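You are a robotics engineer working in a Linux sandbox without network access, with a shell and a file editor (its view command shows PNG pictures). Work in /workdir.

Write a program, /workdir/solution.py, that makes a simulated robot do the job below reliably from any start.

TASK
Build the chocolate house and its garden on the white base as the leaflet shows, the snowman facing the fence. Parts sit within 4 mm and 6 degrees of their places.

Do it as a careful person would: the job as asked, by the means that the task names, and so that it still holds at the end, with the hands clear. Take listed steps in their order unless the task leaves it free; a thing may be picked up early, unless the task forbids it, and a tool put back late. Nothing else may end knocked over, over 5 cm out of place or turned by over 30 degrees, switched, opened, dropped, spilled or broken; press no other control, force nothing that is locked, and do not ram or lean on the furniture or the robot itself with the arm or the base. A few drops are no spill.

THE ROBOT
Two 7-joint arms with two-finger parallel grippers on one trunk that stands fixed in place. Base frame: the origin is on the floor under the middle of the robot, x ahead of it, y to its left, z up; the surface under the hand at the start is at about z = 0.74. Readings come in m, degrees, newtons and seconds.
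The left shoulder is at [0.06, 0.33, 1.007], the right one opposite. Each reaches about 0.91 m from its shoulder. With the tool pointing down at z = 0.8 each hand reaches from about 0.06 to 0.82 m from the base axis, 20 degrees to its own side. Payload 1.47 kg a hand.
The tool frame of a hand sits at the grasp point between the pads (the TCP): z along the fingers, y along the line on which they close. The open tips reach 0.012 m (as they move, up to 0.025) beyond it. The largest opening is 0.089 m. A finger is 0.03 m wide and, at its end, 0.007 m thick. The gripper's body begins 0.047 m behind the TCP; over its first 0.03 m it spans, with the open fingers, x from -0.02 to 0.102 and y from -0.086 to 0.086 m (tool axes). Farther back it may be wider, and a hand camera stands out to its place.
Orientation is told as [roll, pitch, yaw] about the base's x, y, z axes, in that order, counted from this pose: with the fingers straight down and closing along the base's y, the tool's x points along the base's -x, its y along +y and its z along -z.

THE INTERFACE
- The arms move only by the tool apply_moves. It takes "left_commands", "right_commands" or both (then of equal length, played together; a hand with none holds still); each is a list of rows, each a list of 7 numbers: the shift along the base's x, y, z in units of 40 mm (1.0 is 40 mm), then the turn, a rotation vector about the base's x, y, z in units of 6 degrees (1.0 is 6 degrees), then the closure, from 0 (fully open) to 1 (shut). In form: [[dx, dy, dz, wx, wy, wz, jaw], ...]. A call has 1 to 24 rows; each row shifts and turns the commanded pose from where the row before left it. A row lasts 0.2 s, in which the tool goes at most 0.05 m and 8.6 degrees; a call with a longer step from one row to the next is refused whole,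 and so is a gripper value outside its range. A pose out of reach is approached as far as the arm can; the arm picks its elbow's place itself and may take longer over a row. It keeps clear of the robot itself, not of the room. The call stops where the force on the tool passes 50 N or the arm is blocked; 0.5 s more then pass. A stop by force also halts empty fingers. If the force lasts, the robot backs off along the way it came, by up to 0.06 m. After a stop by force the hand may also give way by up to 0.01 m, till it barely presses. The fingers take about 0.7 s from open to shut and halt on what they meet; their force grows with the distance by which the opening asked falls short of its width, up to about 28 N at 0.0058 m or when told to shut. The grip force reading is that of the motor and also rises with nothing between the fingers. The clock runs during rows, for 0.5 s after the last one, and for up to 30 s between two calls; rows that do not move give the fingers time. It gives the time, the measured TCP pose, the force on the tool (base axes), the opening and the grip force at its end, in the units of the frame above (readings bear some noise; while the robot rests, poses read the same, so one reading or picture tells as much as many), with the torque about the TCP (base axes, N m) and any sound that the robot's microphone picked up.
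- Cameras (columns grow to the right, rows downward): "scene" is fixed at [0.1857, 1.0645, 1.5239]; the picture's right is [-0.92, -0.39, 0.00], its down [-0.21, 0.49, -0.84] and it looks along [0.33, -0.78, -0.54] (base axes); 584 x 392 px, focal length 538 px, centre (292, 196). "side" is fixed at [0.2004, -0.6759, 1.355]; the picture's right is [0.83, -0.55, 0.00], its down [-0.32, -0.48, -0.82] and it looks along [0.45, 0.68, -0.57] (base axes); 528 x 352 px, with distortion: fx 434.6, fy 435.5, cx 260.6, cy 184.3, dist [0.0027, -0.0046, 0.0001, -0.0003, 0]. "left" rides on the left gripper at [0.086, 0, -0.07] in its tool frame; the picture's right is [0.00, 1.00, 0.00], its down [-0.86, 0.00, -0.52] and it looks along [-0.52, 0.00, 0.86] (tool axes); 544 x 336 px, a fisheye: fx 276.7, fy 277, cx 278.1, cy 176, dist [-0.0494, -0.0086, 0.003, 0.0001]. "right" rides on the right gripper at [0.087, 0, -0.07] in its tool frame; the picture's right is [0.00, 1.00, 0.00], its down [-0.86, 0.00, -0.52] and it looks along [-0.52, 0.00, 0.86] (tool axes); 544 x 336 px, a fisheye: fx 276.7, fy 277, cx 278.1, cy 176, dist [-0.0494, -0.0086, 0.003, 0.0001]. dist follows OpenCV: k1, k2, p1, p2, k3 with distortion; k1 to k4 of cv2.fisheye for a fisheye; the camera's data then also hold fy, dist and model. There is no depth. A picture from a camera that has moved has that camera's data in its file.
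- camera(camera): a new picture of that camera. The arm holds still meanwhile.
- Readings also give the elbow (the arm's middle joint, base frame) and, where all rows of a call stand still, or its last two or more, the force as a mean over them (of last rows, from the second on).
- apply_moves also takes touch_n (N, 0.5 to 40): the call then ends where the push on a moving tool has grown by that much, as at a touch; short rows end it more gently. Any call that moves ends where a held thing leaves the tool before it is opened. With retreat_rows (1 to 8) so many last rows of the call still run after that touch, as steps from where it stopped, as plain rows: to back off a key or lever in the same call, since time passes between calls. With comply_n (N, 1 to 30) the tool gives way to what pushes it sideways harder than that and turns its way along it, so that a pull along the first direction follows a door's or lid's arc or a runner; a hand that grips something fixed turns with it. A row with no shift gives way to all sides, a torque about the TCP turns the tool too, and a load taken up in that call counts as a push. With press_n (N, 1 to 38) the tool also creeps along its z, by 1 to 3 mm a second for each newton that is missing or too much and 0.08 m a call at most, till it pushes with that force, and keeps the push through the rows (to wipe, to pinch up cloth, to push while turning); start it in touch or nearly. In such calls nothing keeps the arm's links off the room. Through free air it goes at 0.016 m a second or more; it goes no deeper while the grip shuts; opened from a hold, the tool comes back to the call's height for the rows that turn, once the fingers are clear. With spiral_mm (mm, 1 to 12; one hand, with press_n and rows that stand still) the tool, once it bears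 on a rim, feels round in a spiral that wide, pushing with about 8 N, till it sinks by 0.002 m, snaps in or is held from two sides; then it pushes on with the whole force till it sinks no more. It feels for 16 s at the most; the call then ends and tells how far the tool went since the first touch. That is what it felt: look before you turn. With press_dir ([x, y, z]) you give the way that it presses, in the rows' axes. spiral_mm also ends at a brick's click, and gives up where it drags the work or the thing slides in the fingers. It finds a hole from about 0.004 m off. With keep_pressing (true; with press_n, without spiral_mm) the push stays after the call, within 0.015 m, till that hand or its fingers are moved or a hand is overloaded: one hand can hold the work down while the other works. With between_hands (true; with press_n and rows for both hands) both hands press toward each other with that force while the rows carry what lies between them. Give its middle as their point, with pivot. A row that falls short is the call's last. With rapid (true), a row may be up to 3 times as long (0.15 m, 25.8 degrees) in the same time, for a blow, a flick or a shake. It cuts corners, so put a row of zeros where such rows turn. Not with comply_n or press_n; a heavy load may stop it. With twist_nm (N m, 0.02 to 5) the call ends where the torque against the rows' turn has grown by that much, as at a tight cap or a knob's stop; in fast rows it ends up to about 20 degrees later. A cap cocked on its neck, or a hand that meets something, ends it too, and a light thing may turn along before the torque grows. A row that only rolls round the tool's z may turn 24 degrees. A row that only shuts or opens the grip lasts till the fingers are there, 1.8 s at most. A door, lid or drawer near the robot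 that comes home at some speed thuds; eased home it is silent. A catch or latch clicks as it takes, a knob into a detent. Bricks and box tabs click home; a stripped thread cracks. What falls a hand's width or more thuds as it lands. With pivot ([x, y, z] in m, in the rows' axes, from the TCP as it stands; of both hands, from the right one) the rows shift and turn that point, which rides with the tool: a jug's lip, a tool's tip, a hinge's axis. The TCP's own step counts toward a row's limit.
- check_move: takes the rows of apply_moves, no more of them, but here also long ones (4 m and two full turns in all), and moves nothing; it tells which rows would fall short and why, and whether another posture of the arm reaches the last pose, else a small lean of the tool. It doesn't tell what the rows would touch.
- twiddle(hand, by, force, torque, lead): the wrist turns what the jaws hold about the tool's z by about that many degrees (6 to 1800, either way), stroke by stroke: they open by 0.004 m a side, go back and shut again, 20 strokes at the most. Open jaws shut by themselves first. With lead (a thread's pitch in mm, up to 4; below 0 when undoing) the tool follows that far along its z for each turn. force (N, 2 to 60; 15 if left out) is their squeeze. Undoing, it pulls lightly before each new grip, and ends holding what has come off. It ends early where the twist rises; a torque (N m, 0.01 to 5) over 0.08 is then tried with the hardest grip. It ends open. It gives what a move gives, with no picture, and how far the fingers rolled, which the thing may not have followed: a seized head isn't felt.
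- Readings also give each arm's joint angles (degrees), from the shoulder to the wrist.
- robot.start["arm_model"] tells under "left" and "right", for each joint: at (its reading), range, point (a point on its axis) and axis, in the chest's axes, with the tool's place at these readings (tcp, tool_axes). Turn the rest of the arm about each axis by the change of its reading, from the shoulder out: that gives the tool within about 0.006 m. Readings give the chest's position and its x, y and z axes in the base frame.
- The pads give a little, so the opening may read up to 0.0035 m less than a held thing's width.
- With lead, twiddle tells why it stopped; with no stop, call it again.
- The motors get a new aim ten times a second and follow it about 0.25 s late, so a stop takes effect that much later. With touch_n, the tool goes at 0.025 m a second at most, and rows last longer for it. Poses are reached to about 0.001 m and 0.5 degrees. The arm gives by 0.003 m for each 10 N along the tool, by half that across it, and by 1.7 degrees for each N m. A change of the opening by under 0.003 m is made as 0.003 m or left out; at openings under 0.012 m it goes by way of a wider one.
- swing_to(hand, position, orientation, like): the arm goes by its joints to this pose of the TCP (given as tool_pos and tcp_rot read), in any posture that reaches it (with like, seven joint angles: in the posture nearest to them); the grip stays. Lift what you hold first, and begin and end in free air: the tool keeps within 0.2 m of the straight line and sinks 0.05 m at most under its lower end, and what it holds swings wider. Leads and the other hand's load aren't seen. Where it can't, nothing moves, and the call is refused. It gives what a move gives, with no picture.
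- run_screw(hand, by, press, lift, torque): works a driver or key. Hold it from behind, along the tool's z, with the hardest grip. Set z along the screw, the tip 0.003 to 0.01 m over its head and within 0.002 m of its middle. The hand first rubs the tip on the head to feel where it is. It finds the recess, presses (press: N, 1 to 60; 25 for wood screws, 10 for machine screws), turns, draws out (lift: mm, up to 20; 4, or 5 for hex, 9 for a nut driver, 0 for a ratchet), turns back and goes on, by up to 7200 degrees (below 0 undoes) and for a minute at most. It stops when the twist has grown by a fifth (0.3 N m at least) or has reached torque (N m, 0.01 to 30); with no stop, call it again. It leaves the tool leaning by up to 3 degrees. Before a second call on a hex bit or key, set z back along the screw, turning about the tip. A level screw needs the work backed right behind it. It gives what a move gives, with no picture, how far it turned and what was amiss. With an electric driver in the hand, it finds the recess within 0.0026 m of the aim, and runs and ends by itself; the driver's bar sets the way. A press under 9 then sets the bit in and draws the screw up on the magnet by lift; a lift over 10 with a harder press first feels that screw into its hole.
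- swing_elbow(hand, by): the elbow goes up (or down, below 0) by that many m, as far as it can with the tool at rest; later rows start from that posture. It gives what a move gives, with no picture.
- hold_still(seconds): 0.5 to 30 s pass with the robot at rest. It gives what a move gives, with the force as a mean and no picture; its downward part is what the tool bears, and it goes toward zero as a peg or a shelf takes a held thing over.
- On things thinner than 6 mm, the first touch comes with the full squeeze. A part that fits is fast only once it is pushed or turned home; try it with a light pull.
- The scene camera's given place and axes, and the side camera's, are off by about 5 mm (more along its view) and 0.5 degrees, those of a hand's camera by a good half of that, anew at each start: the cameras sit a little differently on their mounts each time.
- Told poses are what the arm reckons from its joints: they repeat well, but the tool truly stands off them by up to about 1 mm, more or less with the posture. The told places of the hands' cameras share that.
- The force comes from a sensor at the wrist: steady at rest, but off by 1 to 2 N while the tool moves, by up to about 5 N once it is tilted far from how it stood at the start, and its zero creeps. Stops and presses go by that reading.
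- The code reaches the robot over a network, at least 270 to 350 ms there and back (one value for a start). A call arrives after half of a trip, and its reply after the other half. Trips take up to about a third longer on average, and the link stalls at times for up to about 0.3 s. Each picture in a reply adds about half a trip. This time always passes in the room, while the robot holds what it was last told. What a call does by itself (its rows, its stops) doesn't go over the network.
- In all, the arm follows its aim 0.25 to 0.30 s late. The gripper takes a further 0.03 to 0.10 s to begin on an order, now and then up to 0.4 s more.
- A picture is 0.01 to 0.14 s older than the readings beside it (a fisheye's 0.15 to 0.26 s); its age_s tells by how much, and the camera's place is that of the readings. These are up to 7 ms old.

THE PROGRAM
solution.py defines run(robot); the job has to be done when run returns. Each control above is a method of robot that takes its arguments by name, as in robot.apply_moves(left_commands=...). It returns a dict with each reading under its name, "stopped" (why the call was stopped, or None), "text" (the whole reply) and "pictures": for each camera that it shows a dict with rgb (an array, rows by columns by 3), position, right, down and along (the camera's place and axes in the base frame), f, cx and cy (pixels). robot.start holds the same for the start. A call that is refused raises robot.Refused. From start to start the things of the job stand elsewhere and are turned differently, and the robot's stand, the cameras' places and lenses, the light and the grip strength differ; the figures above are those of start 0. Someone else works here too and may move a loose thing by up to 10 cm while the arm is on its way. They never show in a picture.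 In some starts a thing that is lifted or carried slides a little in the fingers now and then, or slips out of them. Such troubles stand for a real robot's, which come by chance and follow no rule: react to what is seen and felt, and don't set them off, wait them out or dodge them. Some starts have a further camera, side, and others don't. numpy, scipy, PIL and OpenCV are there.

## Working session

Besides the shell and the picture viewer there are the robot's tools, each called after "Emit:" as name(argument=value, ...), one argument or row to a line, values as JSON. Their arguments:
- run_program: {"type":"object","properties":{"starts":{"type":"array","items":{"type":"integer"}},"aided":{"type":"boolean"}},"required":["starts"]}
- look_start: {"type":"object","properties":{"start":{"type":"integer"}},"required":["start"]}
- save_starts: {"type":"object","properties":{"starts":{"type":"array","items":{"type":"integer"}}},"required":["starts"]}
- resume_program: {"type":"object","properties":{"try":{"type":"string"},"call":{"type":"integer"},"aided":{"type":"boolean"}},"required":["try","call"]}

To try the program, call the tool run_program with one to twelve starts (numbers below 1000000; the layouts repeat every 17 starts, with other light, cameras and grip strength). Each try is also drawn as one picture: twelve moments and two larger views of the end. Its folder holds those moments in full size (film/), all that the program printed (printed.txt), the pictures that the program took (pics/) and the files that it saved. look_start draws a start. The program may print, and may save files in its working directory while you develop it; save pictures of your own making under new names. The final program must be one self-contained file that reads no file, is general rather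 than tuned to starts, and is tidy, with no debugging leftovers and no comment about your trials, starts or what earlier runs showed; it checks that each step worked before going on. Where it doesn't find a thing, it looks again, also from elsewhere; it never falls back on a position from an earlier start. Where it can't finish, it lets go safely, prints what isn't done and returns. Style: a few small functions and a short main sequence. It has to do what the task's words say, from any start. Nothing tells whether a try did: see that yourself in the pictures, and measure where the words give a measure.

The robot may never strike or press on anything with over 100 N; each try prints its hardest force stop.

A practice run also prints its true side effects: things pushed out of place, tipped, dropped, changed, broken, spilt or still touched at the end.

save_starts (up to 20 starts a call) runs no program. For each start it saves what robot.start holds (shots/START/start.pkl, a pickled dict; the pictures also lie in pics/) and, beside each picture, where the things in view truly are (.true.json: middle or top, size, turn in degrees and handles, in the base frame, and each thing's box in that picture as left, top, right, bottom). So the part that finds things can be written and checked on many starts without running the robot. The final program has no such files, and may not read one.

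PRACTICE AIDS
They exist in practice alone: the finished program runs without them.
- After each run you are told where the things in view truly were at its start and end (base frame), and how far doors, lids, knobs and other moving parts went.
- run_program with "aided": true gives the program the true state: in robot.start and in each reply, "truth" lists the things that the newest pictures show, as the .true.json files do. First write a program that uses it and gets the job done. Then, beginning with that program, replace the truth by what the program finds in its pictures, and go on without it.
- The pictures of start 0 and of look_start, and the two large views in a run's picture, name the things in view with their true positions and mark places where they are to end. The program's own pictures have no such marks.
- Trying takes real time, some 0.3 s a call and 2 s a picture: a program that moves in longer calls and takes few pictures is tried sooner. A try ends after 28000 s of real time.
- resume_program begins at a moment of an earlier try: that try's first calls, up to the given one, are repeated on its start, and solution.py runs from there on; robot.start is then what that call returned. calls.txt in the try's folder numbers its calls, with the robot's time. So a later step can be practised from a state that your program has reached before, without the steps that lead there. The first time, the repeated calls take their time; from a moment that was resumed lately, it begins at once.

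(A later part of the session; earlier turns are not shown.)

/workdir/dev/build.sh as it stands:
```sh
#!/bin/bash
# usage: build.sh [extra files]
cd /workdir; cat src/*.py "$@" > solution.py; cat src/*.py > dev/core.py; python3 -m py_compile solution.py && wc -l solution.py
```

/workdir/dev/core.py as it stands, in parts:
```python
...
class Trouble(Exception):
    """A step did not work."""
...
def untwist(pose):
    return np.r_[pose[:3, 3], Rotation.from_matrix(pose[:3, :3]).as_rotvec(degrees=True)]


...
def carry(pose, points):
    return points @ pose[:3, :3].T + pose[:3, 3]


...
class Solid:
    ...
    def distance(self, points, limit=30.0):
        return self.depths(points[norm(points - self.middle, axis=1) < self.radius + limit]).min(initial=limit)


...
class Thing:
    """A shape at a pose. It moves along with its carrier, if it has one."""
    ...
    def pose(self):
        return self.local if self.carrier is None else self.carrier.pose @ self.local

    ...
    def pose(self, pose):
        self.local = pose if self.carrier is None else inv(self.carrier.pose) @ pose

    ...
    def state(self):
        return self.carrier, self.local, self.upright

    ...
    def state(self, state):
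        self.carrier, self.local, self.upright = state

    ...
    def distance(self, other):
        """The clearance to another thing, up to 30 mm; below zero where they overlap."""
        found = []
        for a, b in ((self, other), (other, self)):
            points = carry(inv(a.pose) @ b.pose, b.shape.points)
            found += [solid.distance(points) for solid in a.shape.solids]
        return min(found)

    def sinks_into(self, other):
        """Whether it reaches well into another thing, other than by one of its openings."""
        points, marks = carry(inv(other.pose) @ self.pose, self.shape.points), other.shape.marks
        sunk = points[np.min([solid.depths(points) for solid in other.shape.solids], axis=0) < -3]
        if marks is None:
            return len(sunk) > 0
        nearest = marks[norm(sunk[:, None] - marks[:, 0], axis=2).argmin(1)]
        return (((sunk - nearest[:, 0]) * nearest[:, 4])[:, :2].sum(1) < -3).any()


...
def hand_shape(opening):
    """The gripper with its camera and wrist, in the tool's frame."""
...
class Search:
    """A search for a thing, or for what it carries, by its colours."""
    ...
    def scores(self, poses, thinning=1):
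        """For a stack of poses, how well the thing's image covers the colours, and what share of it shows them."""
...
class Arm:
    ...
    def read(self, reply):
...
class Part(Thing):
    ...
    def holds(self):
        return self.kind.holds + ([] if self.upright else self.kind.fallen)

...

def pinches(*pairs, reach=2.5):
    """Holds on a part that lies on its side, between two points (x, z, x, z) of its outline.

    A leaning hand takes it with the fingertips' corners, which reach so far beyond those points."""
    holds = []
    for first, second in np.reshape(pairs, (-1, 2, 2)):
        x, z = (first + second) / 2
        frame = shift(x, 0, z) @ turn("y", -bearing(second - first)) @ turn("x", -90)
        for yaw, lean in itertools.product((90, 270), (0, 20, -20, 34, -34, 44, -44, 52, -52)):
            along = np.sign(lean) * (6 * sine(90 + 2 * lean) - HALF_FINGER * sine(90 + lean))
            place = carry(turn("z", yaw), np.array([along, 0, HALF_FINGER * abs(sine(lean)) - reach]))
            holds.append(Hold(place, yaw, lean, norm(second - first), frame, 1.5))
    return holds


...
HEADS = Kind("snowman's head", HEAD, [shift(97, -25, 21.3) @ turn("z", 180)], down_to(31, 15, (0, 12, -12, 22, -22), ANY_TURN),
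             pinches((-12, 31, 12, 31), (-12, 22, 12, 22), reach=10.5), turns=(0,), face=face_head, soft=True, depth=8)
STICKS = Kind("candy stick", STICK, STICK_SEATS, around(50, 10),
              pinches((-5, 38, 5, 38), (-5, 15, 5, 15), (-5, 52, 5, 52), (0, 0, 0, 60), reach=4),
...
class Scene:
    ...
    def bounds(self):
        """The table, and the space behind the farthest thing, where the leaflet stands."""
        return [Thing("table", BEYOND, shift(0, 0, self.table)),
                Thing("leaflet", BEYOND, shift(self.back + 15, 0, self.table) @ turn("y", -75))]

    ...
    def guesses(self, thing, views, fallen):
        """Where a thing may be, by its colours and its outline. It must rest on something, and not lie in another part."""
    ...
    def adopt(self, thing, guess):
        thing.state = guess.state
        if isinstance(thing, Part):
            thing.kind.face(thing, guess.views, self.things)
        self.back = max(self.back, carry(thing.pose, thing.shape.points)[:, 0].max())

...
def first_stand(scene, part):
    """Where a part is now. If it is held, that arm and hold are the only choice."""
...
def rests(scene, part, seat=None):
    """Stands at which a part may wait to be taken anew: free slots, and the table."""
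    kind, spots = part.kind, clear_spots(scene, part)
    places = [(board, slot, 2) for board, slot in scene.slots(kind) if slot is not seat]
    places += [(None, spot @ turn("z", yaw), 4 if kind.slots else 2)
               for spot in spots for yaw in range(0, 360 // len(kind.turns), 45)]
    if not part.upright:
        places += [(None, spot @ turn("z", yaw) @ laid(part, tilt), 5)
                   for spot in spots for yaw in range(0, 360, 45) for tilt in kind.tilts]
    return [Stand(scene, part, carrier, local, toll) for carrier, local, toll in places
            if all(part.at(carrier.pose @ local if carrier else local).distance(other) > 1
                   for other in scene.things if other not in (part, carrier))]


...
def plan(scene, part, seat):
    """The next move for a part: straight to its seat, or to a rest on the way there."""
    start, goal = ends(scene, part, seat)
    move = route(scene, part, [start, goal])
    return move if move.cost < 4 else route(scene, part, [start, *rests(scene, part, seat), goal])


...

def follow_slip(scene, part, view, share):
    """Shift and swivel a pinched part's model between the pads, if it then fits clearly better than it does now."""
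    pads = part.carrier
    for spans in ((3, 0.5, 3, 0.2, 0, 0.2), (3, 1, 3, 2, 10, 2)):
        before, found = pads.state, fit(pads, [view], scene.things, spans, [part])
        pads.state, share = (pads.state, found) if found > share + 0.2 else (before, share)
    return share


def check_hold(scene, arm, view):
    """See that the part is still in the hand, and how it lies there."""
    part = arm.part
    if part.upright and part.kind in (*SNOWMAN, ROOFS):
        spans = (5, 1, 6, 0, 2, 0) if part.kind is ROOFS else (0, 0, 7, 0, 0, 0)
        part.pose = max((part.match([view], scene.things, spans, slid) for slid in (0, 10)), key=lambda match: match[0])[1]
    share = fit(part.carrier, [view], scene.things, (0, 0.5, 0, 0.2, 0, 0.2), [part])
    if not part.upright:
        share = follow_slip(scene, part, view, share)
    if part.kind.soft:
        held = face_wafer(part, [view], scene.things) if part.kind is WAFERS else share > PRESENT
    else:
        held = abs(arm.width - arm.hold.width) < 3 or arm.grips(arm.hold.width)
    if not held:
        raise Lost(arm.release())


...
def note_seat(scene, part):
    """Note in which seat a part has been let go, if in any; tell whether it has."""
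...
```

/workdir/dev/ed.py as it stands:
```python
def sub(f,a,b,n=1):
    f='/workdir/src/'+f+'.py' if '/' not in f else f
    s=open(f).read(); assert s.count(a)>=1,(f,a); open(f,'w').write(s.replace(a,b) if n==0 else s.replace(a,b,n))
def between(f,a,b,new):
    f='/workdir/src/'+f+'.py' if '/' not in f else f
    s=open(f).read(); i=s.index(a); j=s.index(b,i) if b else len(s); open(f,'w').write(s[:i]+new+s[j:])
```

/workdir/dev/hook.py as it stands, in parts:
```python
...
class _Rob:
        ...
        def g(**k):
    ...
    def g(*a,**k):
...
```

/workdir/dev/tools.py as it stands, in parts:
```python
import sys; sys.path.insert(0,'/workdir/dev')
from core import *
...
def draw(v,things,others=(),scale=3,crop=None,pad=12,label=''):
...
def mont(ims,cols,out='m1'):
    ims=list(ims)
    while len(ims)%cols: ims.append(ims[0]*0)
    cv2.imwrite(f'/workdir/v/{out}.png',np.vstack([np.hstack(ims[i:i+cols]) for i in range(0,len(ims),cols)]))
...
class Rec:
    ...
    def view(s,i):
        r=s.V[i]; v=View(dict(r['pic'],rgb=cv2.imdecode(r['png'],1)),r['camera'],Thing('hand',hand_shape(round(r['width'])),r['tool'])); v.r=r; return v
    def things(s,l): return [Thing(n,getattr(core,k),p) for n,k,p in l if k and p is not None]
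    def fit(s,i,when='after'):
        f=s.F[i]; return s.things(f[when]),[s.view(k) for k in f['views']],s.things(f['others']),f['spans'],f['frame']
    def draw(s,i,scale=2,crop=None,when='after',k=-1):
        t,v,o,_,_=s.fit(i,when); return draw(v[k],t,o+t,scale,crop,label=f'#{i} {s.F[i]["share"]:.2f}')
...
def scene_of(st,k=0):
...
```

View /workdir/v/m1.png

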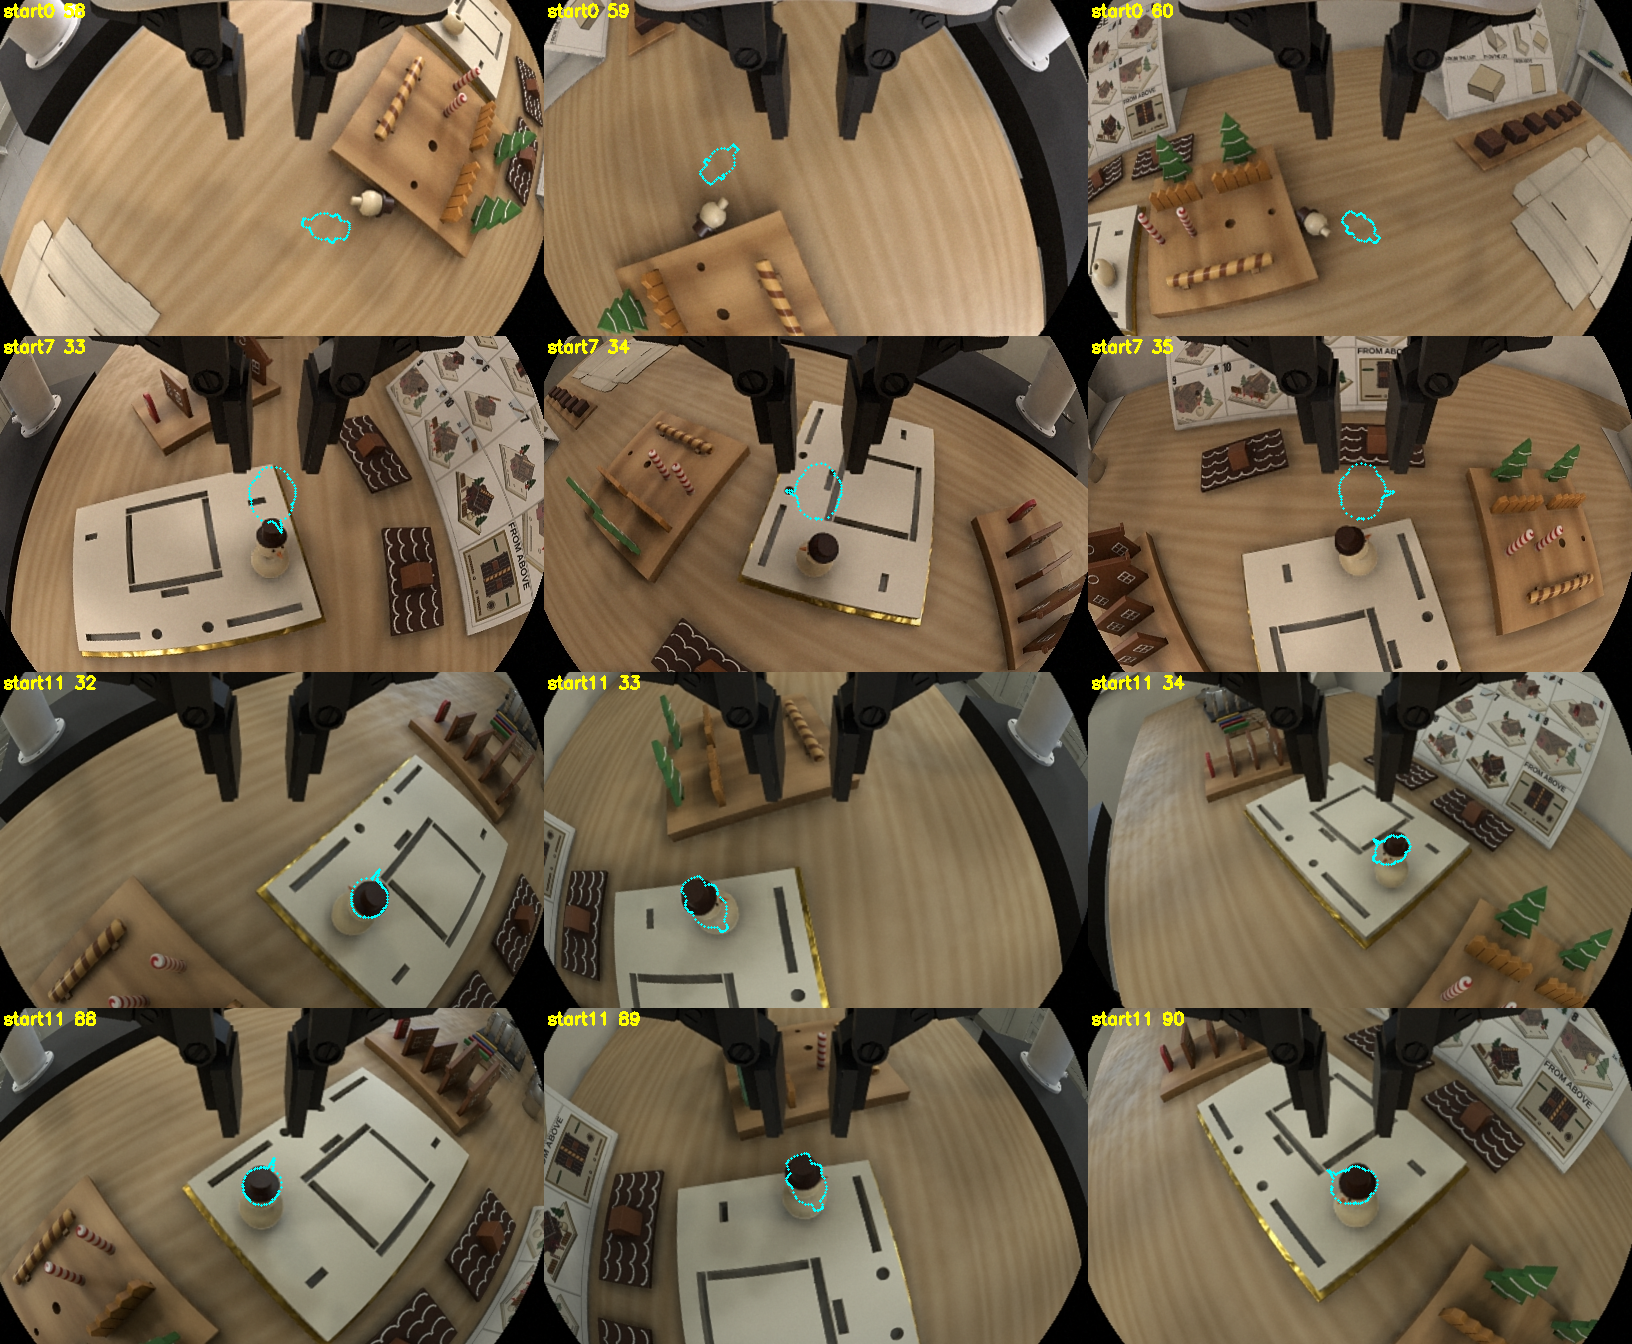

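```bash
cd /workdir; dev/lg 021_start0 582 620 | cut -c1-200; cat > dev/t_h.py <<'E'
from tools import *
r=Rec('021_start0'); fis=[i for i,f in enumerate(r.F) if 'find' in f and 'head' in f['state']['things'][f['find']][0]][1:]
f=r.F[fis[0]]; sc=scene_of(f['state']); th=sc.things[f['find']]; V=[r.view(i) for i in f['views']]
G=sorted(sc.guesses(th,V,True),key=lambda g:-g.merit); sc.adopt(th,G[0]); print(th.pose)
st=first_stand(sc,th)
for h,hold in enumerate(th.holds):
    for a in (0,1):
        if np.isfinite(st.costs[a,h]).any():
            tool=st.tools[h,0]; hand=Thing('h',hand_shape(hold.opening),tool)
            print(h,a,st.costs[a,h].min().round(2),tool[:3,2],[(o.name,round(hand.distance(o),1)) for o in st.obstacles if hand.distance(o)<3]); break
print(len(HEADS.holds),len(HEADS.fallen))
E
dev/py dev/t_h.py | tail -32
```

```text
582 find snowman's head views [58, 59, 60]
582 found snowman's head [544.96 -267.84 752.31 56.25 86.52 86.52] FALLEN 2.7s truth None
582 plan NONE
582 DRAG snowman's head
582 way [-25. -43.3 0.] 0.4362538970000003
618 TROUBLE in drag the snowman's head is not where it was
618 look round [538.7 -302.83 752.31]
[[  -0.41   -0.      0.91  544.96]
 [   0.91   -0.      0.41 -267.84]
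 [   0.      1.      0.    752.31]
 [   0.      0.      0.      1.  ]]
120 1 1.03 [-0.  0. -1.] [('table', np.float64(2.8)), ('tray', np.float64(-7.6))]
126 1 2.22 [-0.63 -0.28 -0.72] [('table', np.float64(2.6)), ('tray', np.float64(-6.8)), ('tree', np.float64(-11.1))]
129 1 0.05 [-0. -0. -1.] [('table', np.float64(2.8)), ('tray', np.float64(-7.6))]
130 1 0.09 [-0.31 -0.14 -0.94] [('table', np.float64(2.8)), ('tray', np.float64(-8.0)), ('tree', np.float64(-6.4))]
132 1 0.49 [-0.51 -0.23 -0.83] [('table', np.float64(2.7)), ('tray', np.float64(-7.9)), ('tree', np.float64(-14.1))]
134 1 1.95 [-0.63 -0.28 -0.72] [('table', np.float64(2.6)), ('tray', np.float64(-6.8)), ('tree', np.float64(-13.2)), ('fence', np.float64(2.6))]
137 1 1.68 [ 0.72  0.32 -0.62] [('table', np.float64(2.5)), ('tray', np.float64(-7.8))]
138 1 0.99 [-0.  0. -1.] [('table', np.float64(2.8)), ('tray', np.float64(-7.6))]
140 1 1.89 [-0.31 -0.14 -0.94] [('table', np.float64(2.8)), ('tray', np.float64(-8.0))]
147 1 0.07 [-0. -0. -1.] [('table', np.float64(2.8)), ('tray', np.float64(-7.6))]
148 1 0.09 [-0.31 -0.14 -0.94] [('table', np.float64(2.8)), ('tray', np.float64(-8.0)), ('tree', np.float64(0.2))]
150 1 0.36 [-0.51 -0.23 -0.83] [('table', np.float64(2.7)), ('tray', np.float64(-7.3)), ('tree', np.float64(-9.2))]
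152 1 1.58 [-0.63 -0.28 -0.72] [('table', np.float64(2.6)), ('tray', np.float64(-6.8)), ('tree', np.float64(-11.8))]
155 1 1.73 [ 0.72  0.32 -0.62] [('table', np.float64(2.5)), ('tray', np.float64(-7.6))]
120 36
```

```bash
cd /workdir; dev/lg 021_start2 640 870 | cut -c1-130 | grep -v "^[0-9]* find\|look round" | head -40; grep -h "line short" runs/021_*/log.txt | sed 's/  */ /g' | head -20
```

```text
662 found gable [536.65 153.71 760.52 7.8 7.78 -89.92] FALLEN 20.3s truth [-7.7 -0.6 4.] tilt 53/10 dyaw 0.2
662 plan gable right cost 0.29 hold 0 final 0.1s
680 TROUBLE in approach the gable is not where it was
714 found gable [537.11 112.91 784.64 -41. 41.13 82.86] FALLEN 4.4s truth [-0.4 1.2 -0.5] tilt 53/53 dyaw 0.2
714 plan gable left cost 0.67 hold 1 final 0.1s
741 approach True truth [-0.4 0.2 -1.4] tilt 53/53 dyaw 0.2
748 grips True 6.9 mm 27.7 N
752 truth-held [0.2 -1.1 -1.7] tilt 53/53 dyaw 0.7 w 6.9 sq 27.3
752 plan gable left cost 0.31 hold 1 final held 0.1s
760 truth-held [-0.1 0.9 1.2] tilt 0/3 dyaw -0.4 w 6.9 sq 27.2
766 truth-held [0.6 0.4 -2.4] tilt 3/0 dyaw -0.6 w 6.9 sq 27.3
769 aimed [0.38 -0.6 31.86 -0.35 -0.19 0.18]
773 call 346 apply_moves {'touch_n': 7} row 18 (left hand): TOUCH
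773 lowered False [0.24 -0.21 10.75 -0.35 -0.29 0.38] [0.2 -0.4 0.7]
776 truth-held [2.2 0.9 -5.] tilt 6/1 dyaw -0.4 w 6.9 sq 27.4
778 truth-held [2.4 0.5 -5.2] tilt 6/0 dyaw -0.6 w 6.9 sq 27.9
781 aimed [-0.39 2.1 31.47 -0.04 0.09 0.17]
784 call 352 apply_moves {'touch_n': 7} row 12 (left hand): TOUCH
784 lowered False [-0.17 2.5 10. 0.15 -0.11 0.22] [-0.5 -0.4 1.2]
786 truth-held [2.6 0.5 5.4] tilt 6/0 dyaw -0.4 w 6.9 sq 27.9
789 truth-held [3.1 0.3 6.2] tilt 6/0 dyaw -0.4 w 6.9 sq 27.7
792 aimed [-0.65 0.29 31.39 -0.2 -0.15 -0.16]
798 lowered True [-0.03 -0.89 -0.2 -0.29 -0.15 0.16] [-0.5 0.1 2.1]
798 set [-0.03 -0.89 -0.2 -0.29 -0.15 0.16]
801 placed [1.64 0.39 0. 0. 0. -0.6] truth [0.8 -0.2 6.2] tilt 6/0 dyaw 0.2
801 DONE gable
801 INSPECT
861 found gable [537.56 109.66 751.85 4.58 -4.66 88.83] FALLEN 5.0s truth [-0.6 0.5 -0.5] tilt 6/6 dyaw 0.1
```

```bash
cd /workdir; cat > /tmp/s.py <<'E'
import glob,re
n=0
for f in sorted(glob.glob('/workdir/runs/021_*/log.txt')):
    L=open(f).read().split('\n'); buf=[]
    for l in L:
        m=re.search(r'fit#\d+ pads 1 v .*share (\S+) (.*)',l)
        if m: buf.append((float(m[1]),re.sub(' +',' ',m[2])))
        elif 'truth-held' in l or 'TROUBLE in check' in l:
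            if len(buf)==3:
                n+=1; s=buf[0][0]; acc=[]
                for b in buf[1:]:
                    if b[0]>s+.2: s=b[0]; acc.append(b[1])
                if acc or s<.5: print(f[18:25],[b[0] for b in buf],acc,re.sub(' +',' ',l)[:70])
            buf=[]
print(n)
E
python3 /tmp/s.py
```

```text
start0/ [0.46, 0.79, 0.83] ['[-0.32 0.22 1.31 -0.01 0. -0.01]'] 341 truth-held [ 1.4 -0.3 -0.4] tilt 94/84 dyaw -84.6 w 33.5 sq 1.8
start0/ [0.47, 0.55, 0.8] ['[-3.4 0.25 -0.66 -0.17 11.21 0.07]'] 354 truth-held [-0.1 1.5 -0.8] tilt 70/71 dyaw 68.3 w 33.5 sq 2.2
start0/ [0.49, 0.62, 0.66] [] 413 truth-held [0. 1.7 0. ] tilt 55/54 dyaw 54.8 w 33.5 sq 1.5
start0/ [0.56, 0.92, 0.94] ['[-1.7 -0.22 1.07 0.01 0. 0. ]'] 426 truth-held [-0. -0.2 0.1] tilt 5/0 dyaw 40.7 w 33.5 sq 1.2
start1/ [0.2, 0.45, 0.58] ['[ 3.42 -0.31 -2.96 0.06 0. 0.03]'] 291 truth-held [ 1.3 -3.7 -7.1] tilt 4/0 dyaw -3.6 w 4.7 sq 26.9
start1/ [0.34, 0.39, 0.58] ['[-1.55 -0.39 -0.96 -1.17 4.83 -0.4 ]'] 297 truth-held [ 2.6 0.4 -8.2] tilt 4/3 dyaw -0.1 w 4.7 sq 26.4
start1/ [0.55, 0.58, 0.82] ['[-2.38 0.22 2.76 -3.22 -2.1 -1.64]'] 299 truth-held [ 1. 0.9 -0.6] tilt 4/4 dyaw 0.1 w 4.7 sq 26.5
start10 [0.32, 0.64, 0.65] ['[-0.02 0.86 3.51 -0.21 0. 0.07]'] 319 truth-held [1. 2.5 0.4] tilt 5/4 dyaw 0.7 w 4.7 sq 26.2
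start10 [0.15, 0.14, 0.65] ['[-1.73 0.12 1.27 -3.5 0.86 1.64]'] 326 truth-held [ 0.2 2.2 -0.1] tilt 5/4 dyaw 2.5 w 5.1 sq 26.3
start10 [0.31, 0.43, 0.74] ['[ 0.87 -0.25 -1.54 0.17 0.02 -2.31]'] 343 truth-held [-0. 2.6 -0.2] tilt 2/2 dyaw 0.2 w 5.1 sq 26.7
start10 [0.35, 0.57, 0.7] ['[ 0.83 0.16 -3.33 0.1 0. -0.18]'] 356 truth-held [ 0.4 0.6 -0.5] tilt 2/1 dyaw -0.3 w 4.7 sq 26.7
start10 [0.39, 0.57, 0.82] ['[-2.61 0.34 1.56 -0.83 0.81 0.68]'] 595 truth-held [-0.4 -1. 1.9] tilt 102/102 dyaw -0.5 w 4.7 sq 26.4
start10 [0.2, 0.41, 0.77] ['[ 1.48 0.17 5.54 -0.03 -0. -0.02]', '[-4.49 0.1 -2.13 -2.27 1.46 -0.97]'] 606 truth-held [-2.9 0.8 2.4] tilt 4/3 dyaw -1.0 w 5.1 sq 26.5
start11 [0.64, 0.82, 0.85] ['[ 0.26 -0.04 0.86 0.01 -0.28 0.19]'] 1234 truth-held [-0.1 0.9 -0.7] tilt 90/90 dyaw 0.7 w 39.3 sq 27.6
start11 [0.62, 0.67, 0.84] ['[ 0.56 -0.19 1.67 0.63 -3.21 -0.71]'] 1306 truth-held [-0.1 1.6 0.3] tilt 90/87 dyaw 0.3 w 69.3 sq 27.4
start2/ [0.54, 0.56, 0.78] ['[ 0.21 0.19 -0.91 1.16 0.87 -0.09]'] 484 truth-held [-1.7 -1.6 0. ] tilt 0/2 dyaw -0.3 w 6.9 sq 28.1
start2/ [0.53, 0.56, 0.77] ['[-1.74 0.49 1.16 -0.41 3.3 -0.86]'] 760 truth-held [-0.1 0.9 1.2] tilt 0/3 dyaw -0.4 w 6.9 sq 27.2
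start4/ [0.48, 0.79, 1.0] ['[-0.97 -0.03 0.75 0. -0. -0. ]', '[-0.22 -0.32 -0.45 0.1 -4.92 -0.27]'] 776 truth-held [ 0.6 -1.9 3.4] tilt 0/5 dyaw -0.2 w 27.6 sq 27.9
start4/ [0.68, 0.68, 0.9] ['[ 0.44 -0.07 -1.08 -0.12 -2.33 0.15]'] 779 truth-held [ 0.5 -2.3 2.8] tilt 5/3 dyaw 0.4 w 27.6 sq 28.0
start5/ [0.49, 0.7, 0.72] ['[-2.81 -0.74 1.69 0.03 0. -0.01]'] 309 truth-held [-1.8 0.2 3.1] tilt 65/60 dyaw -68.1 w 33.6 sq 0.8
start5/ [0.51, 0.6, 0.72] ['[ 0.11 -0.28 0.3 0.18 1.44 0.06]'] 379 truth-held [ 0.1 -0.1 -0.6] tilt 6/2 dyaw -42.0 w 33.1 sq 1.8
start5/ [0.19, 0.54, 0.75] ['[-2. -0.07 1.75 0. -0. -0. ]', '[-1.01 0.03 2.78 0.02 -4.15 -0.06]'] 394 truth-held [1.7 0.4 8. ] tilt 3/4 dyaw -43.0 w 33.1 sq 1.4
start5/ [0.44, 0.59, 0.81] ['[ 0.07 -0.06 0.89 1.23 -1.46 1.67]'] 696 truth-held [-0.5 0.1 5.5] tilt 90/91 dyaw 4.8 w 9.9 sq 27.8
start5/ [0.56, 0.6, 0.86] ['[-0.45 0.17 0.04 -0.67 1.76 -0.53]'] 710 truth-held [-0.3 0.3 4.1] tilt 2/2 dyaw 81.0 w 9.9 sq 27.6
start6/ [0.46, 0.51, 0.68] ['[ 1.32 -0.68 0.22 -0.94 -3.7 -1.35]'] 605 truth-held None w 24.1 sq 1.0
start6/ [0.17, 0.1, 0.24] [] 680 TROUBLE in check_hold the snowman's head is not where it was
start6/ [0.46, 0.72, 0.83] ['[-0.32 -0.01 1.58 0.02 0. -0.02]'] 749 truth-held None w 24.1 sq 1.5
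start6/ [0.48, 0.75, 0.82] ['[-2.61 -0.03 -1.42 0. -0. 0. ]'] 775 truth-held None w 23.7 sq 1.5
start8/ [0.34, 0.66, 0.66] ['[ 1.14 0.01 -0.01 -0.01 0. 0.01]'] 630 truth-held None w 24.1 sq 0.9
start8/ [0.2, 0.72, 0.79] ['[ 0.72 0.29 1.37 -0.03 -0. 0.02]'] 852 truth-held [0.2 0.4 0.2] tilt 90/90 dyaw 0.1 w 68.7 sq 27.5
start8/ [0.77, 0.97, 0.98] ['[-2.6 0.03 1.65 0.62 1.82 0.03]'] 1068 truth-held [1.5 1.7 0.6] tilt 90/90 dyaw -0.6 w 57.1 sq 27.8
start8/ [0.48, 0.96, 0.96] ['[-2.01 -0.06 2.11 0.01 0. -0.01]'] 1130 truth-held [1.1 0.6 3.5] tilt 90/90 dyaw 0.1 w 27.5 sq 27.5
95
```

```bash
cd /workdir; cat > /tmp/e.py <<'E'
import sys; sys.path.insert(0,'/workdir/dev')
from ed import *
between('h_job','def follow_slip','def check_hold','''def follow_slip(scene, part, view, share):
    """While a pinched part's model fits poorly, shift and then swivel it between the pads, if that clearly helps."""
    pads = part.carrier
    for spans, poor in (((3, 0.5, 3, 0.2, 0, 0.2), 0.8), ((3, 1, 3, 2, 10, 2), 0.6)):
        if share < poor:
            before, found = pads.state, fit(pads, [view], scene.things, spans, [part])
            pads.state, share = (pads.state, found) if found > share + 0.2 else (before, share)
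    return share


''')
sub('h_job','''    if not part.upright:
        share = follow_slip''','''    if not part.upright and (part.kind.soft or arm.hold in part.kind.fallen):
        share = follow_slip''')
sub('a_geometry','''        points, marks = carry(inv(other.pose) @ self.pose, self.shape.points), other.shape.marks
''','''        points = np.concatenate([solid.edges[:, 0] for solid in self.shape.solids if solid.colour])
        points, marks = carry(inv(other.pose) @ self.pose, points), other.shape.marks
''')
sub('e_parts','''pinches((-12, 31, 12, 31), (-12, 22, 12, 22), reach=10.5),''','''pinches((-12, 31, 12, 31), (-12, 22, 12, 22), reach=10.5)
             + pinches((-12, 8, 12, 8), (-12, 39, 12, 39), (0, 0.5, 0, 40.5), reach=10.5, leans=(0,)),''')
sub('e_parts','def pinches(*pairs, reach=2.5):','def pinches(*pairs, reach=2.5, leans=(0, 20, -20, 34, -34, 44, -44, 52, -52)):')
sub('e_parts','itertools.product((90, 270), (0, 20, -20, 34, -34, 44, -44, 52, -52))','itertools.product((90, 270), leans)')
E
python3 /tmp/e.py && dev/build.sh; cat > dev/t_h.py <<'E'
from tools import *
for run in ('021_start0','021_start7','021_start11'):
    r=Rec(run); fis=[i for i,f in enumerate(r.F) if 'find' in f and 'head' in f['state']['things'][f['find']][0]][1:]
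    f=r.F[fis[0]]; sc=scene_of(f['state']); th=sc.things[f['find']]; V=[r.view(i) for i in f['views']]
    G=sorted(sc.guesses(th,V,True),key=lambda g:-g.merit)
    for g in G[:3]: print(run,'%.2f %.2f %.2f'%g[:3],g.place,g.state[0] and g.state[0].name,g.state[2])
    if not G:
        th.state=sc.base,HEADS.seats[0],True; known=[o for o in sc.things if o is not th]+sc.bounds()[:1]
        s=Search(th,[th],V,known,sc.table); print(s.scores(th.pose[None]),fit(th,V,sc.things,th.spans(6)),[k.name for k in known if th.sinks_into(k)]); continue
    sc.adopt(th,G[0]); print(note_seat(sc,th),untwist(inv(sc.base.pose@HEADS.seats[0])@th.pose))
    if th.seat is None: m=plan(sc,th,HEADS.seats[0]); print(m.cost,m.hold and th.holds.index(m.hold),m.final)
E
dev/py dev/t_h.py
```

```text
1754 solution.py
021_start0 0.67 0.72 0.63 [ 563.7  -259.53  752.31] None False
021_start0 0.60 0.69 0.63 [ 563.91 -259.64  752.31] None False
021_start0 0.40 0.62 0.62 [ 564.06 -259.5   751.63] None False
False [-286.19  -23.95  -25.25   87.77   23.4    23.4 ]
inf None None
021_start7 0.71 0.50 0.78 [551.91  27.68 798.85] None False
021_start7 0.59 0.47 0.72 [555.27  29.48 798.09] base True
021_start7 0.45 0.43 0.77 [549.32  28.13 797.77] None False
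False [ 10.88  -2.32   3.24  24.66 -17.83 -70.18]
2.225433352506726 31 False
021_start11 1.33 0.79 0.68 [592.45 -87.25 798.18] base True
021_start11 0.39 0.42 0.73 [591.43 -81.55 798.1 ] None False
021_start11 0.37 0.40 0.74 [591.09 -81.45 797.82] None False
True [0. 0. 0. 0. 0. 0.]
```

```bash
cd /workdir; cat > dev/t_h.py <<'E'
from tools import *
ims=[]
for run in ('021_start0','021_start7'):
    r=Rec(run); fis=[i for i,f in enumerate(r.F) if 'find' in f and 'head' in f['state']['things'][f['find']][0]][1:]
    f=r.F[fis[0]]; sc=scene_of(f['state']); th=sc.things[f['find']]; V=[r.view(i) for i in f['views']]
    G=sorted(sc.guesses(th,V,True),key=lambda g:-g.merit); sc.adopt(th,G[run=='021_start7'])
    ims+=[draw(v,[th],sc.things,4,(400,300)) for v in V]
    if run=='021_start7': continue
    st=first_stand(sc,th)
    for h,hold in enumerate(th.holds):
        if h>=156:
            tool=st.tools[h,0]; hand=Thing('h',hand_shape(hold.opening),tool)
            print(h,hold.width,st.costs[:,h].min().round(2),[(o.name,round(float(hand.distance(o)),1)) for o in st.obstacles if hand.distance(o)<3])
mont(ims,3)
E
dev/py dev/t_h.py
```

```text
156 24.0 0.93 [('table', 2.8), ('tray', -7.6)]
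157 24.0 0.12 [('table', 2.8), ('tray', -7.6)]
158 24.0 1.06 [('table', 2.8), ('tray', -7.6)]
159 24.0 0.03 [('table', 2.8), ('tray', -7.6)]
160 40.0 0.08 [('tray', -6.6)]
161 40.0 0.08 [('tray', -6.6)]
```

View /workdir/v/m1.png

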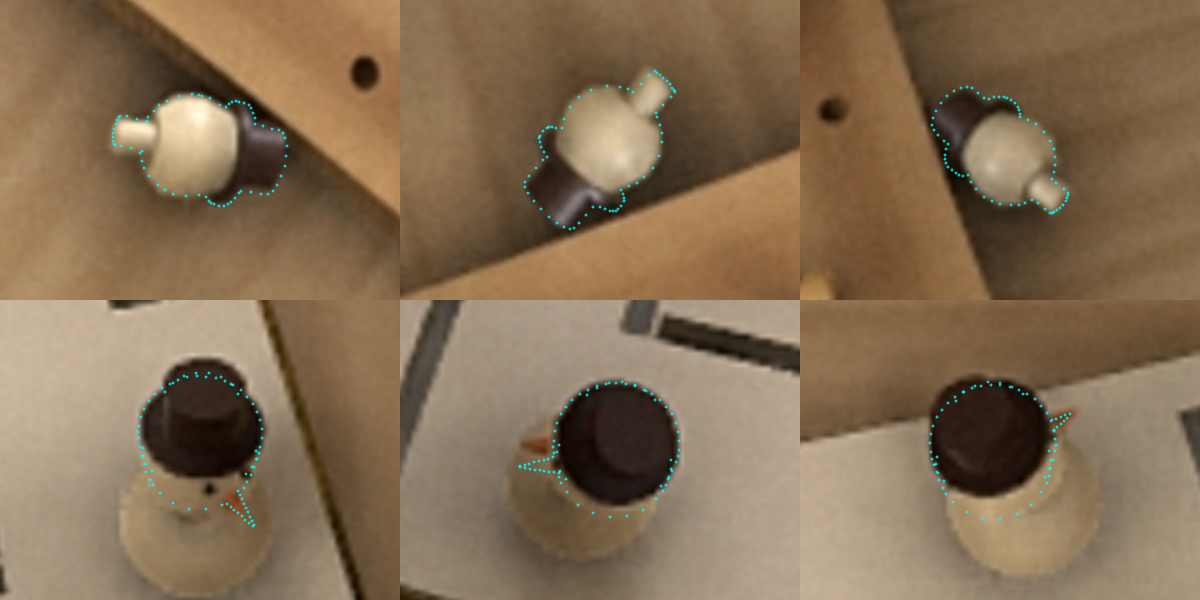

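```bash
cd /workdir; cat > /tmp/e.py <<'E'
import sys; sys.path.insert(0,'/workdir/dev')
from ed import *
sub('e_parts','''pinches((-12, 8, 12, 8), (-12, 39, 12, 39), (0, 0.5, 0, 40.5), reach=10.5, leans=(0,)),''','''pinches((-12, 8, 12, 8), (0, 0.5, 0, 40.5), (-3.3, -11, 3.3, -11), reach=4, leans=(0,)),''')
E
python3 /tmp/e.py && dev/build.sh; cat > dev/t_h.py <<'E'
from tools import *
for run in ('021_start0',):
    r=Rec(run); fis=[i for i,f in enumerate(r.F) if 'find' in f and 'head' in f['state']['things'][f['find']][0]][1:]
    f=r.F[fis[0]]; sc=scene_of(f['state']); th=sc.things[f['find']]; V=[r.view(i) for i in f['views']]
    G=sorted(sc.guesses(th,V,True),key=lambda g:-g.merit); sc.adopt(th,G[0])
    m=plan(sc,th,HEADS.seats[0]); print(m.cost,m.hold and th.holds.index(m.hold),m.final)
E
dev/py dev/t_h.py; cat > dev/limit.py <<'E'


_p=plan
def plan(*a):
    if _CLOCK[0]>2600: raise Trouble('out of time')
    return _p(*a)
E
dev/build.sh dev/hook.py dev/limit.py; rm -rf dev/src_022; cp -r src dev/src_022
```

```text
1754 solution.py
13.079947396988118 161 False
1862 solution.py
```

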